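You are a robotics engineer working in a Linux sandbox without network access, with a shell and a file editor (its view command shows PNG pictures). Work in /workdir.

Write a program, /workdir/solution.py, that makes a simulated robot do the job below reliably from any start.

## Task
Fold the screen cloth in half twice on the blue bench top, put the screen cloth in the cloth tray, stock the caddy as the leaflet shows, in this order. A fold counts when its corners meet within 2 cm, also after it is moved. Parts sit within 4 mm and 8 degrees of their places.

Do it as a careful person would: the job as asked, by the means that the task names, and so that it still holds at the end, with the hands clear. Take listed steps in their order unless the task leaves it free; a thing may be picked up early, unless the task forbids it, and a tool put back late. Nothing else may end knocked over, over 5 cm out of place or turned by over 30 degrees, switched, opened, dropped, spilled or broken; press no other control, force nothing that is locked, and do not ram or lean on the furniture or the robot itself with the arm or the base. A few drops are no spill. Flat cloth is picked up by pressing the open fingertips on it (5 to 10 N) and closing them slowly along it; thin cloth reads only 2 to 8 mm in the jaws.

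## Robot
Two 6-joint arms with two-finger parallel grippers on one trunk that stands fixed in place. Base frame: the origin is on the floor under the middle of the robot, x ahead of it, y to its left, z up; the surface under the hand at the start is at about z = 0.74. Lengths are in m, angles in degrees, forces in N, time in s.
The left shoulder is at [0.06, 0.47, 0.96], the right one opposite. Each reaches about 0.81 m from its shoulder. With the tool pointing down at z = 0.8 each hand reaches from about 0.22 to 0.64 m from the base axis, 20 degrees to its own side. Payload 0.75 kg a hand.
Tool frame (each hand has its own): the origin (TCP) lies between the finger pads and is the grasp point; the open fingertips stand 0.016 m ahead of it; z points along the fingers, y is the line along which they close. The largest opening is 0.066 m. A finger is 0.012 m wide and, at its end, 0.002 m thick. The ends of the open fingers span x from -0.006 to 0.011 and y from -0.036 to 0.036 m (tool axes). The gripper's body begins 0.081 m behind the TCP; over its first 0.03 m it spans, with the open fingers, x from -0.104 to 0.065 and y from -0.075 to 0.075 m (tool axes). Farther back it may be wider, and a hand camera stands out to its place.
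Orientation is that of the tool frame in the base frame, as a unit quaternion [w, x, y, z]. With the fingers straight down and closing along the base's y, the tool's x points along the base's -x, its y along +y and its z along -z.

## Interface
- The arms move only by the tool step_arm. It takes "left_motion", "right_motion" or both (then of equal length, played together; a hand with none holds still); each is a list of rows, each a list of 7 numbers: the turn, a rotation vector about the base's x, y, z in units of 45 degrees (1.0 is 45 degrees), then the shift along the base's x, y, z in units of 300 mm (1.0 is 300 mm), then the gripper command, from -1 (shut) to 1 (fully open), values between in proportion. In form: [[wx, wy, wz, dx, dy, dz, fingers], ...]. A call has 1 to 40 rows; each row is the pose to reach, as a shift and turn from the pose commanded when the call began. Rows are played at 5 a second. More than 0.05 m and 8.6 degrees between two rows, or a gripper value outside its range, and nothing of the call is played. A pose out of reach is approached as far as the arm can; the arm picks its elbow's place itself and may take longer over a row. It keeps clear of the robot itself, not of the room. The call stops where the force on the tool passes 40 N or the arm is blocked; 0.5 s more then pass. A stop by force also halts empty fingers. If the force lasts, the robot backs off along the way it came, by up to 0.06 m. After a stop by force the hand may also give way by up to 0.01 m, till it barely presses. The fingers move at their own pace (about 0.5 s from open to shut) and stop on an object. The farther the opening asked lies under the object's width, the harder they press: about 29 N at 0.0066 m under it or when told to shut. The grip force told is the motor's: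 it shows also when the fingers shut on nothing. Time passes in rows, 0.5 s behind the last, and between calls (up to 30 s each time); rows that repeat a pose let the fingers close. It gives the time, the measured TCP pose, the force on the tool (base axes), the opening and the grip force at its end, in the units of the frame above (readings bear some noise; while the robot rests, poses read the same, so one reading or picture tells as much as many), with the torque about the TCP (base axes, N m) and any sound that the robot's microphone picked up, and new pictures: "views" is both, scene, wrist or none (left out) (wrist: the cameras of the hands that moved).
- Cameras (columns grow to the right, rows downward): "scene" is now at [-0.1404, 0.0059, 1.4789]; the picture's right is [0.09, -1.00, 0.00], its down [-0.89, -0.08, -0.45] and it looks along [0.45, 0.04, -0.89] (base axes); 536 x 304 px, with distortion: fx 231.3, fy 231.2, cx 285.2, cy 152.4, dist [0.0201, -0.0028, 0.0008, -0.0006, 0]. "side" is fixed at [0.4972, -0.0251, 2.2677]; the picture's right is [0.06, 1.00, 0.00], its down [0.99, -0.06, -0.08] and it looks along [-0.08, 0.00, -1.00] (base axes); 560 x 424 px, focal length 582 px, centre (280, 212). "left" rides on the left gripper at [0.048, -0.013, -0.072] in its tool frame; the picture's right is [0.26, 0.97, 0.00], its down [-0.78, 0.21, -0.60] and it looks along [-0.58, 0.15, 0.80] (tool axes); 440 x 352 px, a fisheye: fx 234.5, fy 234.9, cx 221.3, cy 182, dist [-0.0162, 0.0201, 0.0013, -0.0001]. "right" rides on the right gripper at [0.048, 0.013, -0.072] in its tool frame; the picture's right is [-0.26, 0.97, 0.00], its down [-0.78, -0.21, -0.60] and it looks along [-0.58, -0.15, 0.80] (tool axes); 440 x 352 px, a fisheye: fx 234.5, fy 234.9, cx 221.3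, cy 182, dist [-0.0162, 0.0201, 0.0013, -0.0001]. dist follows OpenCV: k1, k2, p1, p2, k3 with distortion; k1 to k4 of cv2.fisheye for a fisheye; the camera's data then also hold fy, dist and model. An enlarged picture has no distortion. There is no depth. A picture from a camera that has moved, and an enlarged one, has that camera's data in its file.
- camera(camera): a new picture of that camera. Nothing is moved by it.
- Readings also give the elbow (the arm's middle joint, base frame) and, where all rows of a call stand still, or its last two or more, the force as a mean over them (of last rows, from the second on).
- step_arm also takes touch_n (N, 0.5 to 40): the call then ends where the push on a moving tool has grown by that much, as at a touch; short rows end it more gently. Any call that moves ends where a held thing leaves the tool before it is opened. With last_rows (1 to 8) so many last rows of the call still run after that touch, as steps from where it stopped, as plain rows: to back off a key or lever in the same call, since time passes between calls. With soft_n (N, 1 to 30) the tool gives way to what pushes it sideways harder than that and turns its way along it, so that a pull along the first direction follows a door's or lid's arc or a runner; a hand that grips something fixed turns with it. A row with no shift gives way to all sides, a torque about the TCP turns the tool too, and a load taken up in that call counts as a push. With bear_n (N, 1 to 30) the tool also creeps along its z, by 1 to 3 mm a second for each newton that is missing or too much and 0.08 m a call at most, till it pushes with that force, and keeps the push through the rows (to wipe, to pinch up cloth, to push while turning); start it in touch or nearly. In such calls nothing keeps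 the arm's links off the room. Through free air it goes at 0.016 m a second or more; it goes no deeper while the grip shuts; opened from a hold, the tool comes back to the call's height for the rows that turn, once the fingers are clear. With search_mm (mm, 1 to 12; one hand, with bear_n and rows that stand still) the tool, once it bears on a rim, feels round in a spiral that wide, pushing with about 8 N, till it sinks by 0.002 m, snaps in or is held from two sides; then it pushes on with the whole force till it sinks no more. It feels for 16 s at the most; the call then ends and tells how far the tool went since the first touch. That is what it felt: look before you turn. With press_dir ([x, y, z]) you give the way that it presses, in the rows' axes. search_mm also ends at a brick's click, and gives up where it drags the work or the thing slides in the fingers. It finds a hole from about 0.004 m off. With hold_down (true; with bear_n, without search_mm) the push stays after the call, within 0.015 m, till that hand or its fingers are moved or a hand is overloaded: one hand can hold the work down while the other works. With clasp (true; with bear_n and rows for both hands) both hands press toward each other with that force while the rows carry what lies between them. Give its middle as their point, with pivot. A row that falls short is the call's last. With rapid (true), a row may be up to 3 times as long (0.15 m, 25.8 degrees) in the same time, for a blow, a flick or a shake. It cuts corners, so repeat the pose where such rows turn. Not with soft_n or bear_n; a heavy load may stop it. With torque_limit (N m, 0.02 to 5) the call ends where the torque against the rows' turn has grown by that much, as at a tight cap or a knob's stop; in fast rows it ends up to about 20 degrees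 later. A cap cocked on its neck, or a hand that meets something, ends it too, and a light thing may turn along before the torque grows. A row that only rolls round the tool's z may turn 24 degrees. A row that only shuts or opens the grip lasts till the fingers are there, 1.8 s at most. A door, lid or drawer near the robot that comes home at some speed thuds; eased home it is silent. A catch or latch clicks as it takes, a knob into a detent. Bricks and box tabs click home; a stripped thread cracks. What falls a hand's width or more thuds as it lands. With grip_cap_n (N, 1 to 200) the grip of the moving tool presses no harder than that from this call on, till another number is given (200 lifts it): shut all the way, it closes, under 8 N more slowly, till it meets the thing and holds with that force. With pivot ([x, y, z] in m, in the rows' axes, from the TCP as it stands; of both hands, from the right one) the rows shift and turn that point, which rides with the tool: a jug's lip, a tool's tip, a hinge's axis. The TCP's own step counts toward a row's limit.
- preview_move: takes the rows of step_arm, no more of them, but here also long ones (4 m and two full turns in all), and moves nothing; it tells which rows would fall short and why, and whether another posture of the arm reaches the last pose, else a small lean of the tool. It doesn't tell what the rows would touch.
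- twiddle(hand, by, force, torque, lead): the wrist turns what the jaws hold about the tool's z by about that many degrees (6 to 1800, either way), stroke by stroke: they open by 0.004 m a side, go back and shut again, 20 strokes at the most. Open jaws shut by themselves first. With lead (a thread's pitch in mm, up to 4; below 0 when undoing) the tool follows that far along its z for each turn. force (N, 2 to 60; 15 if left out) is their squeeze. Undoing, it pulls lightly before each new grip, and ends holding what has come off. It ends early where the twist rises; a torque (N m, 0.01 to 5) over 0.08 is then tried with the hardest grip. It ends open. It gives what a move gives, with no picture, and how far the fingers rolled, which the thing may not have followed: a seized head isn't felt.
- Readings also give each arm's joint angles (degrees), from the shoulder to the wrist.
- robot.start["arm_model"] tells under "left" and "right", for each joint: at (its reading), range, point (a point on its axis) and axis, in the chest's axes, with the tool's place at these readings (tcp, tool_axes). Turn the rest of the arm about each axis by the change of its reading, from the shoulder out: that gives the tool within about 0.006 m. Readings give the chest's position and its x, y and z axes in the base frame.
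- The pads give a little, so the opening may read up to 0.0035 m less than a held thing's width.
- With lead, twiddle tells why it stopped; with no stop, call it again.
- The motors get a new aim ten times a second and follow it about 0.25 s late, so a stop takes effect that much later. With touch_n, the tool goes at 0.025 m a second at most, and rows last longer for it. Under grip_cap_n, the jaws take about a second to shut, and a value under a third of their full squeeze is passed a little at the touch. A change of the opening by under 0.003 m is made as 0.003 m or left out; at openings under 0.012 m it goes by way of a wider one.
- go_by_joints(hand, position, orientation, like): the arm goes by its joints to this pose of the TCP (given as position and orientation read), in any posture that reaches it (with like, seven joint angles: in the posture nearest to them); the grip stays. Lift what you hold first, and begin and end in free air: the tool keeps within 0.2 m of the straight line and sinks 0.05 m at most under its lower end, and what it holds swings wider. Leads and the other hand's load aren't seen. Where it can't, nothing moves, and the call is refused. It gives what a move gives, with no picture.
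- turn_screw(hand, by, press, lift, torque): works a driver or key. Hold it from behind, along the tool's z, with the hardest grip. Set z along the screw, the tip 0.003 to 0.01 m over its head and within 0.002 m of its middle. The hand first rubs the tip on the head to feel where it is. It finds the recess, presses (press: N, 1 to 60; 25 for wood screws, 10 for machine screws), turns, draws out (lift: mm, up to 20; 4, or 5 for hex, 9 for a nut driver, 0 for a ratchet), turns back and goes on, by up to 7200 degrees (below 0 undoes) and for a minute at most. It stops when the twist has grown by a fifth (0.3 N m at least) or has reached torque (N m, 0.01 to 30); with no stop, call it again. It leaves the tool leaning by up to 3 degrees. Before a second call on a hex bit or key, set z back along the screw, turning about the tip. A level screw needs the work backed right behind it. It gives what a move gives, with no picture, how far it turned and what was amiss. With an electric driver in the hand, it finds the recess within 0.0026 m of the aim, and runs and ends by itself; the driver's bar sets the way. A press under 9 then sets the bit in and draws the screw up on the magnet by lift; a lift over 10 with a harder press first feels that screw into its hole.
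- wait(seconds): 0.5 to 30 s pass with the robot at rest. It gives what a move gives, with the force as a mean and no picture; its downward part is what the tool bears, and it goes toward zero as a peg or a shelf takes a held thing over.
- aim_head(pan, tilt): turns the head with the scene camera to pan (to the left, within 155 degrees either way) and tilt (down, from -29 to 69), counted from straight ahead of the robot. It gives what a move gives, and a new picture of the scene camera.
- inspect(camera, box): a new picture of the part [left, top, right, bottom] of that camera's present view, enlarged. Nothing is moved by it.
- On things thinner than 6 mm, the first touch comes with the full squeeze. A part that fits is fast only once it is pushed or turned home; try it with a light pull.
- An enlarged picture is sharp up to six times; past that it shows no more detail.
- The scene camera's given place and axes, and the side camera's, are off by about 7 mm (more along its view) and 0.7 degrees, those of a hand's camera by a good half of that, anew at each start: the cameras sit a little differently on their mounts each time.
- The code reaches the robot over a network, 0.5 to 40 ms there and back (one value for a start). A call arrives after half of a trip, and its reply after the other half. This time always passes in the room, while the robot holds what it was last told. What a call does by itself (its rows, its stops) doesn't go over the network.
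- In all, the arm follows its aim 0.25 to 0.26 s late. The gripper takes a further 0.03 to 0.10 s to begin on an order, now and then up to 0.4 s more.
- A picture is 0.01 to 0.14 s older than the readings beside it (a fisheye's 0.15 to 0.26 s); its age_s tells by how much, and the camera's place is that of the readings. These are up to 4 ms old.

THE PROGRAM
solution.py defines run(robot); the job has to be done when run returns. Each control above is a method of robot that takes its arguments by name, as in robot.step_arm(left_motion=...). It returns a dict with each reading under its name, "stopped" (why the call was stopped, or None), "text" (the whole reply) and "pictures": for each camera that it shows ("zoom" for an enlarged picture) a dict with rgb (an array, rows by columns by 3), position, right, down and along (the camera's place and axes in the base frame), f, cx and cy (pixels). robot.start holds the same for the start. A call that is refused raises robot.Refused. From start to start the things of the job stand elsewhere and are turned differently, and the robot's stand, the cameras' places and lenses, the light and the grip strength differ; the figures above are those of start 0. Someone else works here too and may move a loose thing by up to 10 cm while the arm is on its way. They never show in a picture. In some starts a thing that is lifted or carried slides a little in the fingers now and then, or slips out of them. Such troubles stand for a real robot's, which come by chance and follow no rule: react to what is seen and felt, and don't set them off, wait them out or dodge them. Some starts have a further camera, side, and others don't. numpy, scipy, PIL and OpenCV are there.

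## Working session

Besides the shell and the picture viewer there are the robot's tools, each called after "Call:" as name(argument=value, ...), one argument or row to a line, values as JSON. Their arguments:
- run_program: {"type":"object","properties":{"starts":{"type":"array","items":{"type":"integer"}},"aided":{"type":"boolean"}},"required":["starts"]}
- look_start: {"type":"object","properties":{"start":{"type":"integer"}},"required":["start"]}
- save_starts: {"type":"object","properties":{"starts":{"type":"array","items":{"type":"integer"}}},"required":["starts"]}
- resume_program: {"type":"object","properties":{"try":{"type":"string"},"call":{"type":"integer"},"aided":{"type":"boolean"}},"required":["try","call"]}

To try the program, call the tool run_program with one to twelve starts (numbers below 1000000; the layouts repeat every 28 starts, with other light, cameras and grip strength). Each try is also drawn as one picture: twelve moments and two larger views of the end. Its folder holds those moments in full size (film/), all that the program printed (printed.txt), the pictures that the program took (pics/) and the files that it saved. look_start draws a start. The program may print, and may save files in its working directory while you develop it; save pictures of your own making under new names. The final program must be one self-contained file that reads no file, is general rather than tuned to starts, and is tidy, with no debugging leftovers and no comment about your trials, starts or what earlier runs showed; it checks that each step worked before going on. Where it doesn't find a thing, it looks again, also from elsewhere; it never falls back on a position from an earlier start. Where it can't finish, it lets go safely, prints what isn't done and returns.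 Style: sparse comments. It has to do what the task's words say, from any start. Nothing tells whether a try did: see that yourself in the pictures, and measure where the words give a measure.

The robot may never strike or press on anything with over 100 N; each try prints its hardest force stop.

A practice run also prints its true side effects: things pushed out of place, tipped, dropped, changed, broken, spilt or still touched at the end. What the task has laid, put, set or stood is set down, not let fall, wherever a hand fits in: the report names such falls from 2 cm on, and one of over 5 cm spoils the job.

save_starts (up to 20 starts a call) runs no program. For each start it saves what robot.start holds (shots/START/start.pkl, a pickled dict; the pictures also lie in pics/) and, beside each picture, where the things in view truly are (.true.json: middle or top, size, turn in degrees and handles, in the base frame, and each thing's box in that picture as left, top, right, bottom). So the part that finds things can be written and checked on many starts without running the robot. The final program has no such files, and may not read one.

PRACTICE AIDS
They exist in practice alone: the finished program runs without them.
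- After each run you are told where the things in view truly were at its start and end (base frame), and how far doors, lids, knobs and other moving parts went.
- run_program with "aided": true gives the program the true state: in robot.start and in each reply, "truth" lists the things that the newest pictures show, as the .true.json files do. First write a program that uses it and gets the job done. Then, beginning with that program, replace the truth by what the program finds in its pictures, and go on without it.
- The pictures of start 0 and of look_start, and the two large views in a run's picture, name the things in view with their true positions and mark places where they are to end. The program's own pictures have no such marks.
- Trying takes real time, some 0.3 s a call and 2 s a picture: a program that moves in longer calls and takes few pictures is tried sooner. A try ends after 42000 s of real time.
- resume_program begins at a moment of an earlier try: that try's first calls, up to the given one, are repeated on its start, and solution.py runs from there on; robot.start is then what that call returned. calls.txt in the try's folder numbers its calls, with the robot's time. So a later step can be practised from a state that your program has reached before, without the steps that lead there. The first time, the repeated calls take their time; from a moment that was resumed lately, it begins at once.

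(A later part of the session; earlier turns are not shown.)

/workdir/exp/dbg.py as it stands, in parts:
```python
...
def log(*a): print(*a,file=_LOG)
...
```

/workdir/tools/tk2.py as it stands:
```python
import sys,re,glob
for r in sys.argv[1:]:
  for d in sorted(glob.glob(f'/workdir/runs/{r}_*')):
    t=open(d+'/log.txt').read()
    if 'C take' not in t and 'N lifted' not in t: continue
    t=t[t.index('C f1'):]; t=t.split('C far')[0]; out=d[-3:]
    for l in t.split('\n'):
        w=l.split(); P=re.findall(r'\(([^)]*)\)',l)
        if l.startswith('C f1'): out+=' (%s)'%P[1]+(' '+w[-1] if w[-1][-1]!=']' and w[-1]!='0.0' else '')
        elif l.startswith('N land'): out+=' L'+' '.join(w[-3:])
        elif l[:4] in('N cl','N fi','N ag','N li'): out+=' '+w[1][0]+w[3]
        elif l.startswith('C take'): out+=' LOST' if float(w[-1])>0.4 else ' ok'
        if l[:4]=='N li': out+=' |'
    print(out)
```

```bash
cd /workdir; python3 tools/tk2.py 278; cat > tools/se.sh <<'EOF'
#!/bin/sh
cd /workdir; for r in "$@"; do for d in runs/${r}_*; do echo ${d##*start} "B" $(grep -E "^C seen" $d/log.txt | head -1 | sed 's/C seen #[0-9]* //; s/ top.*\]//') "-> T" $(grep -E "^C seen" $d/log.txt | tail -1 | sed 's/C seen #[0-9]* //; s/ top.*\]//') "D"$(grep -c "^C drawn" $d/log.txt) $(grep FAILED $d/log.txt | grep -v " end$"); done; done
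EOF
chmod +x tools/se.sh; tools/se.sh 278
```

```text
430 (4 9 0) LNone 2.4 2.9 (-3 7 10) 12.3 c5.4 l5.4 | ok
463 (5 5 2) LNone 2.7 3.1 (-4 2 11) 12.9 c8.1 l3.6 | ok
474 (4 9 2) LNone 3.5 3.1 (-4 5 8) 13.4 c6.7 l4.6 | ok
477 (4 6 2) LNone 3.6 3.2 (-3 4 10) 12.8 c6.4 l4.3 | ok
480 (2 4 2) LNone 4.3 3.4 (-3 1 8) 12.8 c6.1 l4.7 | ok
484 (3 8 1) LNone 3.5 3.2 (-3 7 9) 13.3 c5.5 l4.2 | ok
498 (3 4 2) L-6.3 4.2 3.1 (-1 -4 28) 13.0 c5.4 l3.0 | ok
504 (3 6 2) LNone 3.9 3.1 (-3 3 9) 12.9 c6.7 l5.1 | ok
506 (4 6 2) LNone 3.7 3.0 (-7 1 9) 12.2 c1.8 l0.0 | (5 6 4) LNone 3.6 3.1 (-11 8 10) 12.2 c12.4 f10.8 a9.0 l10.1 | (1 7 3) LNone 3.4 3.1 (-11 4 11) 12.9 c10.8 f10.1 a2.5 l2.5 | ok
511 (2 4 2) LNone 2.1 3.3 (-4 2 11) 13.0 c5.0 l4.3 | ok
513 (7 9 2) L-3.8 4.5 3.2 (5 6 8) 12.4 c4.0 l2.5 | ok
519 (4 4 2) LNone 3.2 2.8 (-4 3 11) 12.9 c7.1 l7.1 | ok
430 B (3 9 1) (10 2 15) (1 -7 17) max 23 4.0 12.7 -> T (4 4 2) (9 0 11) (3 -2 11) max 14 2.4 9.8 D1
463 B (1 11 1) (14 9 9) (6 5 12) max 18 9.0 2.7 -> T (1 10 1) (8 9 9) (-8 10 13) max 18 5.4 10.2 D0
474 B (4 5 2) (8 -1 16) (3 -7 20) max 22 2.0 9.3 -> T (2 4 2) (6 -6 12) (-4 -7 16) max 19 1.2 10.7 D0
477 B (3 7 1) (12 2 13) (1 -6 16) max 20 8.0 10.7 -> T (3 5 2) (10 -1 13) (-3 1 15) max 16 4.8 8.6 D0
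480 B (-0 10 0) (6 4 13) (2 0 16) max 19 4.8 7.1 -> T (1 8 1) (4 3 12) (-8 3 15) max 17 2.9 9.7 D0
484 B (1 11 0) (12 2 12) (6 -3 15) max 21 7.0 10.1 -> T (2 8 1) (7 -1 13) (1 -2 16) max 18 4.2 8.3 D0
498 B (2 8 2) (8 -0 3) (-0 -2 15) max 17 5.0 8.0 -> T (4 3 2) (8 -2 3) (1 -0 16) max 16 3.0 5.4 D1
504 B (5 4 2) (12 -3 13) (6 -8 18) max 21 5.3 10.6 -> T (3 3 2) (6 -8 11) (1 -9 15) max 18 3.2 9.3 D0
506 B (3 10 1) (21 -7 11) (-13 -6 22) max 36 14.0 11.2 -> T (-10 13 0) (18 8 2) (5 6 2) max 29 8.4 9.5 D0
511 B (2 8 1) (9 3 12) (2 1 15) max 16 5.0 7.0 -> T (4 5 1) (6 1 12) (-8 3 16) max 19 3.0 11.2 D0
513 B (5 7 1) (17 3 0) (12 -4 7) max 17 9.3 6.8 -> T (2 6 2) (16 4 0) (4 7 7) max 16 5.6 7.1 D0
519 B (3 6 2) (13 2 8) (7 -3 15) max 17 5.3 4.9 -> T (3 3 2) (7 -4 8) (1 -7 15) max 17 3.2 8.8 D0
```

```bash
cd /workdir && wc -l src/*.py
```

```text
  170 src/a_base.py
  284 src/b_rig.py
   53 src/c_room.py
  119 src/c_see.py
  250 src/c_things.py
  186 src/d_bench.py
  221 src/e_parts.py
  534 src/f_cloth.py
   51 src/g_run.py
 1868 total
```

```bash
cd /workdir && cat src/f_cloth.py
```

```text
HALF = CLOTH_SIDE / 2
EASY_REACH = 0.582
SPAN = CLOTH_SIDE - 0.036
LAYING = np.array([[0.112, 0.175], [0.106, 0.150], [0.08, 0.125], [-0.005, 0.068], [-0.045, 0.036], [-0.06, 0.03]])
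INSET = 0.0185
CREEP = 0.00013  # A pressed hand slides outward, by this much for each degree of incline.
TRAY_FLOOR = 0.004
U, V = np.eye(2)


def tip_of(pose):
    return pose[:3] + axes(pose) @ [PAD_X, 0, TIP]


def incline(pose):
    return np.degrees(np.arccos(-axes(pose)[2, 2]))


def fingers_at(arm, xy, z, heading, tilt=0.0, lean=0.0, level=0.0):
    """The pose with the fingertips at a point, z over the bench; lean tips the wrist leftward.

    For more reach it is tilted by up to level degrees more, then inclined toward the shoulder.
    """
    inward = -toward(arm.outward(xy))
    way = -np.sign(inward @ toward(heading))
    for more in np.arange(0, 60, 1.5):
        R = axes([0, 0, 0, heading, tilt + way * min(more, level), 0])
        R = turn(at(left_of(inward) * np.radians(max(0, more - level)), 0)) @ turn(at(toward(heading) * -np.radians(lean), 0)) @ R
        tcp = at(xy, BENCH + z + 0.005 * abs(R[2, 0])) - R @ [PAD_X, 0, TIP]
        if norm(tcp - R[:, 2] * arm.hand_length - arm.shoulder) < EASY_REACH:
            break
    return pose_of(tcp, R)


def hanging(rig, frame, t, z, span=SPAN):
    """Both hands at the ends of the cloth's middle line, which runs along u."""
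    return {hand: fingers_at(rig.arms[hand], frame.xy(side * span / 2, t), z, frame.angle + 90 + 90 * side,
                             level=45 if z < 0.04 and frame.angle > 45 else 18 * (side > 0)) for hand, side in zip(HANDS, (1, -1))}


def closed_corner(rig, frame, s, t, z):
    return fingers_at(rig.arms["right"], frame.xy(s, t), z, frame.angle, lean=-26)


def open_corner(rig, frame, s, t, z, lean=0.0):
    return fingers_at(rig.arms["left"], frame.xy(s, t), z, frame.angle - 90, 22, lean, 18)


def across(rig, frame, s, t, z, lean=0.0):
    return fingers_at(rig.arms["left"], frame.xy(s, t), z, frame.angle + 90, 0, -lean, 35)


def overhead(rig, frame, s, t, z):
    """The left hand over a point, with its camera on one of the packet's open sides."""
    arm, xy = rig.arms["left"], frame.xy(s, t)
    return fingers_at(arm, xy, z, min(frame.angle - np.array([90, 180]), key=lambda heading: abs(wrap(heading - arm.outward(xy)))))


def together(rig, stations, gaps=None, **options):
    return rig.move({hand: [station[hand] for station in stations] for hand in stations[0]}, gaps, **options)


def strip_work(rig, frame):
    """The hands' poses in making a strip and folding it: hand, opening, the incline that does no harm, poses."""
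    lays = [hanging(rig, frame, t, z) for t, z in LAYING[[1, -1]]]
    return (("left", 0.04, 30, [lay["left"] for lay in lays]), ("right", 0.01, 36, [lay["right"] for lay in lays]),
            ("right", 0.02, 36, [closed_corner(rig, frame, s, -0.06, z) for s, z in ((-0.132, 0.014), (-0.08, 0.06), (0.05, 0.06))]),
            ("right", 0.05, 36, [closed_corner(rig, frame, 0.102, -0.074, 0.037)]),
            ("left", 0.04, 26, [open_corner(rig, frame, s, 0.056, z) for s, z in ((-0.133, 0), (-0.08, 0.06), (0.13, 0))]),
            ("left", 0.04, 10, [across(rig, frame, s, t, 0) for s, t in ((0.15, 0.06), (0.02, 0.01))]))


def strip_points(frame, open_edge=0.075):
    return at(frame.xy(*block([-HALF, -0.08, 0], [HALF, open_edge, 0], 0.02)[:, :2].T), CLOTH_Z)


def strip_merit(rig, frame, solids, edge):
    """The least clearance of cloth and hands, less a toll for long reaches."""
    outline = strip_points(frame)
    room = [clearance(outline, solids) + 0.012, outline[:, 0].min() - edge + 0.015]
    if min(room) < 0.005:
        return min(room) - 1
    toll, work = 0.3 * max(0, -clearance(strip_points(frame, LAYING[0, 0] + 0.02), solids)), strip_work(rig, frame)
    for hand, gap, harmless, poses in work:
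        points = swept(hand, poses, gap)
        room += [clearance(points, solids), 5 * (clearance(points, [TRUNK]) - 0.01)]
        toll += max(0, max(map(incline, poses)) - harmless) ** 2 * 3e-5 + max(0, max(map(rig.arms[hand].stretch, poses)) - EASY_REACH)
    return min(*room, 0.02) - toll - 4e-5 * work[0][3][-1][5] ** 2


def plan_strip(rig, near, solids, edge):
    def merit(place):
        return strip_merit(rig, Frame(place[:2], place[2]), solids, edge)
    places = block([0.4, near[1] - 0.06, 0], [0.49, near[1] + 0.09, 0], 0.03)
    found = [max((place + [0, 0, angle] for place in places), key=merit) for angle in (0, 15)]
    for step in (0.015, 0.008, 0.004):
        changes = block([-1] * 3, [1] * 3, 1) * [step, step, 400 * step]
        found = [max(place + changes, key=merit) for place in found]
    best = max(found, key=merit)
    return Frame(best[:2], best[2]), merit(best)


def middle_line(corners):
    """The line to fold along, u pointing to the left, and its length."""
    left, right = corners[:2].mean(0), corners[2:].mean(0)
    return Frame((left + right) / 2 - 0.001 * left_of(unit(left - right)), bearing(left - right)), norm(left - right)


def slide_caddy(rig, bench, needed, pin):
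    """Takes the caddy by the web between two holes and draws it off the needed points, while the left hand pins the cloth."""
    def room(shift):
        caddy = caddy_at(bench.caddy + [*shift, 0])
        return min([clearance(needed, [caddy])] + [caddy.distance(foot) - part.radius + 0.01 for part, foot in bench.parts.items()])
    if bench.caddy_drawn:
        raise Failed("the cloth is caught under the caddy")
    arm, shift = rig.arms["right"], max(0.025 * toward(np.arange(0, 360, 15)), key=room)
    web = min(bench.caddy[:2] + spun([[-0.088, -0.002], [0.087, -0.002]], bench.caddy[2]), key=lambda xy: norm(needed[:, :2] - xy).min())
    heading = min(bench.caddy[2] + np.array([0, 180]), key=lambda heading: abs(wrap(heading - arm.outward(web))))
    start, end = (fingers_at(arm, xy, CADDY_TOP - BENCH - 0.011, heading) for xy in (web, web + shift))
    go(rig, {"left": raised(pin, 0.12)}, {"left": 0.04})
    touch_down(rig, {"left": pin}, 0.04, 14)
    travel(rig, start, TRAVEL, {"right": 0.06})
    if rig.move({"right": [raised(start, 0.025), start]}, pace=0.01):
        rig.grip({"right": 0.0}, rows=3, rest=2, grip_cap_n=GRIP)
        note("web", rig.gap("right") * 1000, shift * 1000)
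        rig.move({"right": [raised(start, 0.012), raised(end, 0.012)]}, pace=0.004)
        note("slid", (rig.pose("right") - end)[:3] * 1000, rig.reading["right_force"], rig.reading["left_force"])
        note("look", "right")
        rig.move({"right": raised(end, -0.001)}, pace=0.004)
    bench.caddy_drawn = True
    release(rig, 0.055)
    park(rig, "left")
    bench.survey()


def make_room(rig, bench, corners):
    """Plans where the strip will lie; None if things stood in the way and had to be set aside."""
    line, length = middle_line(corners)
    pinch = swept("right", [hanging(rig, line, 0, z, length - 0.036)["right"] for z in (0, 0.03, 0.06)], 0.04)
    spread = at(line.xy(*block([-HALF, -HALF, 0], [HALF, HALF, 0], 0.005)[:, :2].T), CLOTH_Z)
    if clearance(np.vstack([pinch, spread]), [caddy_at(bench.caddy)]) < 0.003:
        return slide_caddy(rig, bench, np.vstack([pinch, spread]), hanging(rig, line, 0, 0.001, length - 0.08)["left"])
    blocking = [part for part, foot in bench.parts.items() if clearance(pinch, part.solids(foot)) < 0.009]
    backdrop = [Backdrop(rig.whole)]
    frame, merit = plan_strip(rig, line.origin, bench.solids(blocking) + backdrop, bench.edge)
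    if merit < 0.0065:
        frame, merit = plan_strip(rig, line.origin, bench.solids(PARTS) + backdrop, bench.edge)
    needed = np.vstack([pinch, strip_points(frame)] + [swept(hand, poses, gap) for hand, gap, _, poses in strip_work(rig, frame)])
    blocking = [part for part, foot in bench.parts.items() if clearance(needed, part.solids(foot)) < 0.004 or part in blocking]
    note("plan", frame.origin * 1000, frame.angle, merit * 1000, [part.name for part in blocking])
    for part in blocking:
        Errand(bench, part).persist(Errand.set_aside, np.vstack([needed, spread]))
    return None if blocking else frame


def rim_in(view, frame, ground=blue, height=0.0):
    points, normals = rim_on_bench(view, *cloth_rim(view, ground), CLOTH_Z + height)
    return frame.local(points), spun(normals, -frame.angle)


def edge_near(rim, place, out, width=0.025):
    """How far the rim that faces the way out lies beyond a place; None if it is not seen."""
    points, normals = rim
    beyond, aside = (points - place) @ out, cross2(points - place, np.array(out))
    good = (normals @ out > 0.75) & (np.abs(aside) < width) & (np.abs(beyond) < 0.05)
    return np.median(beyond[good]) if good.sum() > 5 else None


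def corner_near(rim, place, along):
    """The open corner near a place, at the end of the cloth that faces the way along; None if it is not seen."""
    corner = np.array(place, float)
    for _ in range(2):
        end, side = edge_near(rim, corner - 0.022 * V, along, 0.018), edge_near(rim, corner - 0.025 * along, V, 0.02)
        corner += (end or 0) * along + (side or 0) * V
    return None if end is None or side is None else corner


def touch_down(rig, poses, gap, force):
    go(rig, {hand: [raised(pose, 0.028), raised(pose, 0.008)] for hand, pose in poses.items()}, dict.fromkeys(poses, gap), pace=0.008)
    return rig.press(poses, force)


def pinch_line(rig, line, length, gap=0.04, force=8, slack=0.01):
    """Pinches the cloth near both ends of a line and lifts it a little; gives the span to carry it by."""
    poses, empty = hanging(rig, line, 0, 0.001, length - 0.036), HANDS
    for hand, pose in poses.items():
        pose[:2] -= CREEP * incline(pose) * toward(rig.arms[hand].outward(pose))
    for _ in range(4):
        touch_down(rig, {hand: poses[hand] for hand in empty}, gap, force)
        note("down", *[line.local(tip_of(rig.pose(hand))) * 1000 - [side * (length - 0.036) * 500, 0] for hand, side in zip(HANDS, (1, -1))])
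        for hand in empty:
            for rows in (6, 2, 1):
                if rig.gap(hand) > gap / 2:
                    rig.press({hand: poses[hand]}, force - 1)
                if rig.grip({hand: 0.0}, rows=rows, rest=2, grip_cap_n=20):
                    break
        note("pinch", [rig.gap(hand) for hand in HANDS], *[line.local(tip_of(rig.pose(hand))) * 1000 - [side * (length - 0.036) * 500, 0] for hand, side in zip(HANDS, (1, -1))], poses["right"][4], (tip_of(rig.pose("right"))[2] - BENCH) * 1000)
        if min(map(rig.gap, HANDS)) > 0.001:
            span = norm(tip_of(rig.pose("left")) - tip_of(rig.pose("right"))) - slack
            together(rig, [hanging(rig, line, 0, z, span + less) for z, less in ((0.005, 0.4 * slack), (0.012, 0), (0.025, 0))], pace=0.008)
            if min(map(rig.gap, HANDS)) > 0.001:
                return span
            together(rig, [hanging(rig, line, 0, 0.005, span + slack)], pace=0.008)
        empty = [hand for hand in HANDS if rig.gap(hand) <= 0.001]
        go(rig, {hand: raised(poses[hand], 0.02) for hand in empty}, dict.fromkeys(empty, gap), pace=0.008, grip_cap_n=200)
    raise Failed("the cloth could not be pinched")


def take_cloth(rig, bench):
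    """Gets hold of the spread cloth by its middle line; gives that line, the span and the place for the strip."""
    for _ in range(5):
        scene = see_cloth(rig)
        frame = make_room(rig, bench, corners_in(rig, scene))
        if frame is None:
            park(rig, "right")
            continue
        line, length = middle_line(corners_in(rig, scene))
        together(rig, [hanging(rig, line, 0, 0.16, CLOTH_SIDE)], dict.fromkeys(HANDS, 0.04), rest=2)
        if not has_moved(rig, scene, rig.zoom(around(line.origin, 0.25))):
            for hand in HANDS:
                match_rim(rig, rig.wrist(hand), scene)
            line, length = middle_line(corners_in(rig, scene))
            together(rig, [hanging(rig, line, 0, z, length - 0.036) for z in (0.12, 0.035)], pace=0.02)
            if not has_moved(rig, scene, rig.zoom(around(line.origin, 0.25))):
                return line, pinch_line(rig, line, length), frame
        park(rig, *HANDS)
        bench.see_tray()
        bench.survey()
        park(rig, "right")
    raise Failed("the cloth does not stay in its place")


def lay_strip(rig, line, span, frame):
    """Lets the cloth hang in half, turns it and lays it down; the right hand keeps its hold."""
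    top, over = LAYING[0, 1], Frame(frame.xy(0, LAYING[0, 0]), frame.angle)
    together(rig, [hanging(rig, line, 0, z, span) for z in (0.045, 0.1, top)], pace=0.015)
    together(rig, [hanging(rig, between(line, over, k), 0, top, span) for k in np.linspace(0.125, 1, 8)], pace=0.02, rest=6)
    note("hang", over)
    stations = [hanging(rig, frame, t, z, span) for t, z in LAYING[1:]]
    t, z = LAYING[-1]
    stations[-1]["right"] = closed_corner(rig, frame, -span / 2, t, z)
    together(rig, stations, pace=0.012)
    note("laid", [rig.gap(hand) for hand in HANDS])
    rig.grip({"left": 0.03}, rows=2, rest=1, grip_cap_n=200)
    rig.move({"left": raised(rig.pose("left"), 0.04), "right": closed_corner(rig, frame, -span / 2, t, 0.013)}, pace=0.008)
    go(rig, {"left": [hanging(rig, frame, 0.12, 0.15, 0.2)["left"], open_corner(rig, frame, -0.07, 0.17, 0.16)]})


def close_by(rig, way, gap, shift, roll=0.0, lead=0.0, force=20, till=0.0):
    """Closes the left hand while it moves along way, so that its rear finger pushes the cloth's edge."""
    steps = []
    for part in np.r_[np.linspace(0.1, 1, 10), 1, 1]:
        tip = at(-left_of(way), 0) * roll * part
        steps.append([*tip, *(at(way * (shift * part + lead * min(1, 3 * part)), 0) + np.cross(np.radians(tip), TIP * UP)), gap + (till - gap) * part])
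    if not rig.push({"left": steps}, grip_cap_n=force):
        rig.grip({"left": till}, rest=2)


def straddle(rig, frame, posture, edge, t, out, gap, lean, force, outside=0.005):
    """Sets the left hand down with one finger on the cloth and the other just beyond its end, which faces out along u."""
    s = edge + out * (outside - gap / 2)
    for _ in range(3):
        touch_down(rig, {"left": posture(rig, frame, s, t, 0.002, out * lean)}, gap, force)
        rig.grip({"left": gap}, rest=1)
        pose = rig.pose("left")
        finger = max((frame.local(pose[:3] + axes(pose) @ [0.008, side * rig.gap("left") / 2, TIP]) for side in (-1, 1)), key=lambda at_: out * at_[0])
        beyond = edge_near(rim_in(rig.wrist("left"), frame), finger, out * U, 0.02)
        note("land", (finger - [edge, t]) * 1000, beyond and beyond * 1000, (tip_of(pose)[2] - BENCH) * 1000, pose[5])
        if beyond is None or abs(beyond + outside) < 0.0055:
            break
        s += out * (beyond + outside)
        rig.move({"left": raised(pose, 0.025)}, pace=0.012)


def pinch_open_corner(rig, frame, corner, gap, loose=0.013, light=0.005):
    """Pinches both layers at the strip's near end with the left hand, and lifts them; gives that corner and the place of the hold.

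    The grip is light at first, since a firm one on the bench draws the top layer askew.
    """
    go(rig, {"left": open_corner(rig, frame, corner[0] + 0.015, corner[1] - 0.005, 0.05)}, {"left": gap}, rest=2, grip_cap_n=200)
    seen = corner_near(rim_in(rig.wrist("left"), frame), corner, -U)
    corner = corner if seen is None else np.array([seen[0], max(seen[1], corner[1] - 0.0015)])
    note("near", corner * 1000)
    slant = Frame(frame.xy(*corner - INSET * V), frame.angle + 5)
    straddle(rig, slant, open_corner, 0.0, 0.0, -1, gap, 2.7, 8)
    close_by(rig, slant.u, gap, (gap - loose) / 2, lead=0.004, till=loose)
    note("cloth", frame, "f1", rig.gap("left") * 1000)
    pose = raised(rig.pose("left"), 0.003)
    rig.move({"left": pose}, pace=0.002)
    rig.move({"left": pose + [*0.004 * frame.u, 0, 0, 0, 0]}, {"left": light}, pace=0.002, rest=5, grip_cap_n=4)
    note("closed", rig.gap("left") * 1000)
    if rig.gap("left") > 0.0083:
        rig.grip({"left": light}, rest=3, grip_cap_n=20)
        note("firm", rig.gap("left") * 1000)
    if rig.gap("left") > 0.0083:
        rig.grip({"left": rig.gap("left") + 0.006}, rest=1)
        rig.grip({"left": 0.0}, rest=2, grip_cap_n=200)
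        note("again", rig.gap("left") * 1000)
    s, t = frame.local(tip_of(rig.pose("left"))) - [0.005, 0]
    for _ in range(3):
        if rig.move({"left": open_corner(rig, frame, s + 0.014, t, 0.028)}, pace=0.01):
            break
    rig.grip({"left": 0.0}, rest=4, grip_cap_n=20)
    note("lifted", rig.gap("left") * 1000)
    return corner, np.array([s, t])


def at_corners(rig, frame, holds, z):
    return {"left": open_corner(rig, frame, *holds[0], z), "right": closed_corner(rig, frame, *holds[1], z)}


def raise_end(rig, frame, corner):
    """Raises the strip's near end by both corners; gives the open corner and the places of the two holds as they lay."""
    held = frame.local(tip_of(rig.pose("right")))
    for gap in (0.04, 0.04, 0.042, 0.04, 0.038, 0.042):
        corner, hold = pinch_open_corner(rig, frame, corner, gap)
        holds = np.array([hold, held + 0.004 * V])
        if 0.0015 < rig.gap("left") < 0.009:
            low, high = (at_corners(rig, frame, holds + s * U, z) for s, z in ((0.014, 0.03), (0.05, 0.06)))
            together(rig, [low, high], pace=0.01, rest=2)
            view, bared = rig.wrist("left"), corner + block([0.04, -0.05, 0], [0.06, -0.025, 0], 0.003)[:, :2]
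            left_lying = sample(yellow(view.rgb).astype(np.float32), view.pixel(at(frame.xy(*bared.T), CLOTH_Z))).mean()
            note("cloth", frame, "take", rig.gap("left") * 1000, float(left_lying))
            if left_lying < 0.4:
                return corner, holds
            together(rig, [low], pace=0.01)
        rig.move({"left": open_corner(rig, frame, *hold + 0.003 * U, 0.008), "right": closed_corner(rig, frame, *held, 0.013)}, pace=0.008)
        rig.move({"left": open_corner(rig, frame, *hold - 0.012 * U, 0.008)}, {"left": gap}, pace=0.004, grip_cap_n=200)
        note("cloth", frame, "f1", 0.0)
    raise Failed("the strip's end could not be pinched")


def clings(view):
    """Whether a hand camera shows cloth right beside one of the open pads."""
    (p, R), cloth = view.tool, yellow(view.rgb).astype(np.float32)
    beside = block([PAD_X, view.gap / 2 - 0.005, 0.002], [PAD_X, view.gap / 2 - 0.002, 0.01], 0.001)
    note("cling", *[float(sample(cloth, view.pixel(p + beside * [1, side, 1] @ R.T)).mean()) for side in (-1, 1)])
    return any(sample(cloth, view.pixel(p + beside * [1, side, 1] @ R.T)).mean() > 0.5 for side in (-1, 1))


def free_right_hand(rig, frame):
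    """Opens it and draws it off the cloth. Cloth that clings to a pad lets go after a light squeeze while it is slack."""
    s, t = frame.local(tip_of(rig.pose("right")))
    rig.move({"right": closed_corner(rig, frame, s, t, 0.028)}, {"right": 0.01}, pace=0.006, grip_cap_n=200)
    for force in (3, 3, 10, 3, 200, 3):
        go(rig, {"right": closed_corner(rig, frame, s, t - 0.012, 0.038)}, {"right": 0.05}, pace=0.006)
        go(rig, {"right": closed_corner(rig, frame, s + 0.012, t - 0.012, 0.065)}, pace=0.012, rest=2)
        if not clings(rig.wrist("right")):
            return
        go(rig, {"right": closed_corner(rig, frame, s + 0.008, t - 0.004, 0.048)}, {"right": 0.024}, pace=0.006)
        for squeeze in (200, force):
            rig.grip({"right": 0.004 * (squeeze != force)}, rest=2, grip_cap_n=squeeze)
            rig.grip({"right": 0.03}, rest=2, grip_cap_n=200)
            note("look", "right")
    raise Failed("the cloth clings to the right hand")


def let_flap_go(rig, frame):
    """The right hand lets go while the left still holds; then the left unrolls the hem."""
    free_right_hand(rig, frame)
    s, t = frame.local(tip_of(rig.pose("left")))
    for ahead, z, pace in ((0.015, 0.012, 0.004), (0.035, 0.012, 0.006), (0.039, 0.055, 0.015)):
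        rig.move({"left": open_corner(rig, frame, s + ahead, t, z)}, {"left": 0.03}, pace=pace, grip_cap_n=200)
    go(rig, {"right": [rig.pose("right") + [*-0.02 * frame.v, 0.07, 0, 0, 0], PARK["right"]]})


def fold_strip(rig, frame):
    """Takes the strip's near end by both corners and lays it on the far end; gives the packet's open corner."""
    rim = rim_in(rig.zoom(around(frame.origin, 0.2)), frame)
    near, far = (corner_near(rim, [way * HALF, 0.07], way * U) for way in (-1, 1))
    note("cloth", frame, "f1", near, far, [edge_near(rim, [s, -0.075], -V, 0.03) for s in (-0.05, 0.11)])
    if near is None or far is None:
        raise Failed("the folded strip is not to be seen")
    note("save", "strip", None, frame, near)
    near, holds = raise_end(rig, frame, near)
    length, aside = far[0] - holds[1, 0], far[1] - near[1]
    together(rig, [at_corners(rig, frame, holds + [length - s, aside * share], z)
                   for s, z, share in ((0.19, 0.078, 0.3), (0.153, 0.088, 0.6), (0.115, 0.072, 0.9))], pace=0.012, rest=2)
    seen = corner_near(rim_in(rig.wrist("left"), frame), far, U)
    note("cloth", frame, "far", far, seen)
    if seen is not None:
        far = seen - [0, max(0, seen[1] - far[1] - 0.003) / 2]
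    hem = 0.033 if rig.gap("left") > 0.0035 else 0.036
    ends = np.c_[far[0] - hem + np.array([0.012, 0]), holds[:, 1] + far[1] - near[1] - 0.004]
    together(rig, [at_corners(rig, frame, ends - s * U, z) for s, z in ((0.06, 0.062), (0.03, 0.034), (0.015, 0.015))], pace=0.012)
    rig.move({"left": open_corner(rig, frame, far[0] - hem, ends[0, 1], 0.012)}, pace=0.004)
    note("cloth", frame, "held", frame.local(tip_of(rig.pose("left"))) - far)
    let_flap_go(rig, frame)
    return far


def flatten(rig, frame, floor, corner, sweep=0.0):
    """Presses down a corner that curls up, after a low sweep toward it."""
    def finger(back, height):
        return overhead(rig, frame, *(corner - 0.004 - back * np.array([1, 0.4])), floor + height)
    go(rig, {"left": finger(sweep, 0.05)}, {"left": 0.0})
    go(rig, {"left": [finger(sweep, 0.028), finger(0.9 * sweep, 0.014), finger(0, 0.011)]}, pace=0.006)
    rig.press({"left": finger(0, 0.005)}, 4)
    go(rig, {"left": raised(rig.pose("left"), 0.04)}, pace=0.012)
    note("cloth", frame, "tap")


def trailing(packet, goal, share):
    """The packet's frame on its way to the goal, drawn crease first, so that its open end follows without skidding."""
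    ahead, aside = goal.local(packet.xy(0.074)) - [0.074, 0]
    points = np.array([packet.xy(0.074), packet.xy(0.074 - max(0.06, 0.85 * aside)), goal.xy(0.074 + min(ahead, 0.18)), goal.xy(0.074)])
    while len(points) > 2:
        points = points[:-1] + share * np.diff(points, axis=0)
    way = points[0] - points[1]
    return Frame(points[0] - share * way - 0.074 * unit(way), bearing(way))


def take_packet(rig, packet, gap=0.04, t=0.009):
    """Grips the packet by its last crease; False if it is not there."""
    go(rig, {"left": across(rig, packet, -0.064, t, 0.06)}, {"left": gap}, rest=2)
    rim = rim_in(rig.wrist("left"), packet)
    beyond = edge_near(rim, [-0.072, t], -U, 0.02)
    note("crease", beyond and beyond * 1000)
    if beyond is None or abs(beyond) > 0.025:
        return False
    straddle(rig, packet, across, -0.072 - beyond, t, -1, gap, 5, 5, 0.009)
    note("cloth", packet, "land")
    close_by(rig, packet.u, gap, 0.02, 1, 0.006, 10)
    return rig.gap("left") > 0.002


def draw_packet(rig, packet, goal):
    """Draws the held packet to the goal and lets it go; gives its frame as far as it got."""
    hold = packet.local(tip_of(rig.pose("left")))
    note("cloth", packet, "hold", hold, rig.gap("left") * 1000)
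    frames = [trailing(packet, goal, share) for share in np.linspace(0, 1, 21)]
    gone = np.cumsum(norm(np.diff([f.xy(*hold) for f in frames], axis=0)))
    heights = np.minimum(np.interp(gone, [0, 0.015, 0.04, 0.1, 0.2], [0.008, 0.025, 0.037, 0.046, 0.052]),
                         np.interp(gone[-1] - gone, [0, 0.04, 0.08], [0.021, 0.043, 0.052]))
    poses = [across(rig, f, hold[0] + 0.4 * max(0, z - 0.02), hold[1], z, min(38, 12 + 1200 * way)) for f, way, z in zip(frames[1:], gone, heights)]
    for stretch in (poses[:9], poses[9:]):
        rig.move({"left": stretch}, pace=0.012)
        if rig.gap("left") < 0.001:
            return min(frames, key=lambda frame: norm(frame.xy(*hold) - tip_of(rig.pose("left"))[:2]))
    note("cloth", goal, "down", rig.gap("left") * 1000)
    rig.grip({"left": 0.02}, rows=2, rest=1, grip_cap_n=200)
    go(rig, {"left": [across(rig, goal, hold[0] - s, hold[1], z, 38) for s, z in ((0.022, 0.028), (0.035, 0.07))]}, {"left": 0.036}, pace=0.008)
    return goal


def put_in_tray(rig, bench, packet):
    """Gives the packet's frame once it is seen to lie in the tray."""
    for _ in range(5):
        park(rig, "left")
        bench.see_tray()
        packet = see_packet(rig, packet)
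        if np.abs(bench.tray.local(packet.origin)).max() < 0.04:
            return packet
        go(rig, {"left": across(rig, packet, -0.064, 0.02, 0.15)}, {"left": 0.04}, grip_cap_n=200)
        if take_packet(rig, packet):
            packet = draw_packet(rig, packet, Frame(bench.tray.xy(0, 0.014), bench.tray.angle - 90))
        else:
            rig.grip({"left": 0.04}, rest=1, grip_cap_n=200)
    raise Failed("the folded cloth could not be brought into the tray")


def layer_corners(view, frame, z, corner, step=0.00025):
    """How far the whole cloth reaches near a corner, and its top layer, which ends at the first sharp line."""
    places = corner + np.stack(np.meshgrid(*[np.arange(-0.05, 0.03, step)] * 2), -1)
    rgb = sample(view.rgb, view.pixel(at(frame.xy(places[..., 0], places[..., 1]), BENCH + z)))
    light, cloth, sharp = np.log(rgb[..., :2].sum(-1) + 20), grown(grown(yellow(blur(rgb, 2)), -2), 2), 0
    for angle in range(0, 180, 12):
        a, b = np.moveaxis(spun(np.stack(np.meshgrid(*[np.arange(-14, 15)] * 2), -1), angle), -1, 0)
        kernel = a * np.exp(-a * a / 3.5 - b * b / 72)
        sharp = np.maximum(sharp, np.abs(cv2.filter2D(light - blur(light, 5), -1, 2 * kernel / np.abs(kernel).sum())))
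    if cloth.mean() < 0.03:
        return None
    top = places[grown(largest(grown(cloth & (sharp < max(0.025, 3 * np.median(sharp[cloth]))), -5)), 5)]
    cloth = places[cloth]
    return cloth[cloth.sum(1) > cloth.sum(1).max() - 0.014].max(0) - 0.001, top[top.sum(1).argmax()] + 0.0025


def see_corners(rig, frame, floor, corner):
    """The packet's open corner and that of its top layer, seen from outside."""
    for _ in range(3):
        s, t = frame.local(frame.xy(*corner + 0.028) + 0.048 * toward(overhead(rig, frame, *corner, 0)[3]))
        go(rig, {"left": overhead(rig, frame, s, t, floor + 0.062)}, {"left": FULL_GAP}, rest=2)
        view = rig.wrist("left")
        pixels = view.pixel(at(frame.xy(*around(corner - 0.01, 0.04)[:, :2].T), BENCH + floor + 0.014)).clip(0, view.size - 1)
        found = layer_corners(rig.wrist("left", np.r_[pixels.min(0), pixels.max(0)]), frame, floor + 0.014, corner)
        if found is not None and np.abs(found[0] - corner).max() < 0.022:
            return found
        corner = corner - 0.03 if found is None else found[0]
    raise Failed("the folded cloth's corner is not to be seen")


def draw_top(rig, frame, floor, corner, top):
    """Pinches the top layer alone at its corner and lays that on the others, following them as they slide."""
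    def fingers(s, t, z):
        return {"left": across(rig, frame, s, t - 0.022, floor + z, 2)}
    gap = 0.038
    s, t = top[0] + 0.004 - gap / 2, top[1]
    go(rig, fingers(s, t, 0.05), {"left": gap})
    touch_down(rig, fingers(s, t, 0.004), gap, 3)
    close_by(rig, -frame.u, gap, 0.018)
    rig.move(fingers(frame.local(tip_of(rig.pose("left")))[0], t, 0.022), pace=0.005)
    note("cloth", frame, "pinched", rig.gap("left") * 1000)
    for z in (0.02, 0.018, 0.011):
        slid = edge_near(rim_in(rig.wrist("left"), frame, pale if floor else blue, floor + 0.004), corner - 0.036 * V, U, 0.014)
        s, t = corner[0] - 0.031 + (slid or 0), corner[1] - 0.002
        note("cloth", frame, "slid", [-0.003, slid])
        rig.move(fingers(s, t, z), pace=0.005)
    rig.move(fingers(s + 0.012, t, 0.012), {"left": 0.024}, pace=0.003, grip_cap_n=200)
    together(rig, [fingers(s + 0.022, t, 0.013), fingers(s + 0.022, t, 0.05)], pace=0.006)


def even_up(rig, frame, floor, corner, overhang=None):
    """Lays the top layer's corner flat on the others; gives the open corner and its overhang.

    The third layer may overhang the lower two and hide them; where that is not given, corner tells where they end.
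    """
    rim, top = see_corners(rig, frame, floor, corner)
    note("cloth", frame, "first", rim, top - rim)
    for sweep, last in ((0, False), (0.03, False), (0.03, True)):
        flatten(rig, frame, floor, top, sweep)
        rim, top = see_corners(rig, frame, floor, rim)
        if overhang is None:
            overhang = np.clip(rim[0] - corner[0], 0, 0.014)
        goal = rim - [0.7 * overhang, 0.005]
        note("cloth", frame, "seen", rim, top - rim, overhang * 1000, norm(top - goal) * 1000)
        if norm(top - goal) < (0.024 if last else 0.0125 if floor else 0.016):
            return rim, overhang
        if last:
            raise Failed("the folded cloth's corners do not meet")
        draw_top(rig, frame, floor, goal, top)
        rim, top = see_corners(rig, frame, floor, rim)
        note("cloth", frame, "drawn", rim, top - rim)
```

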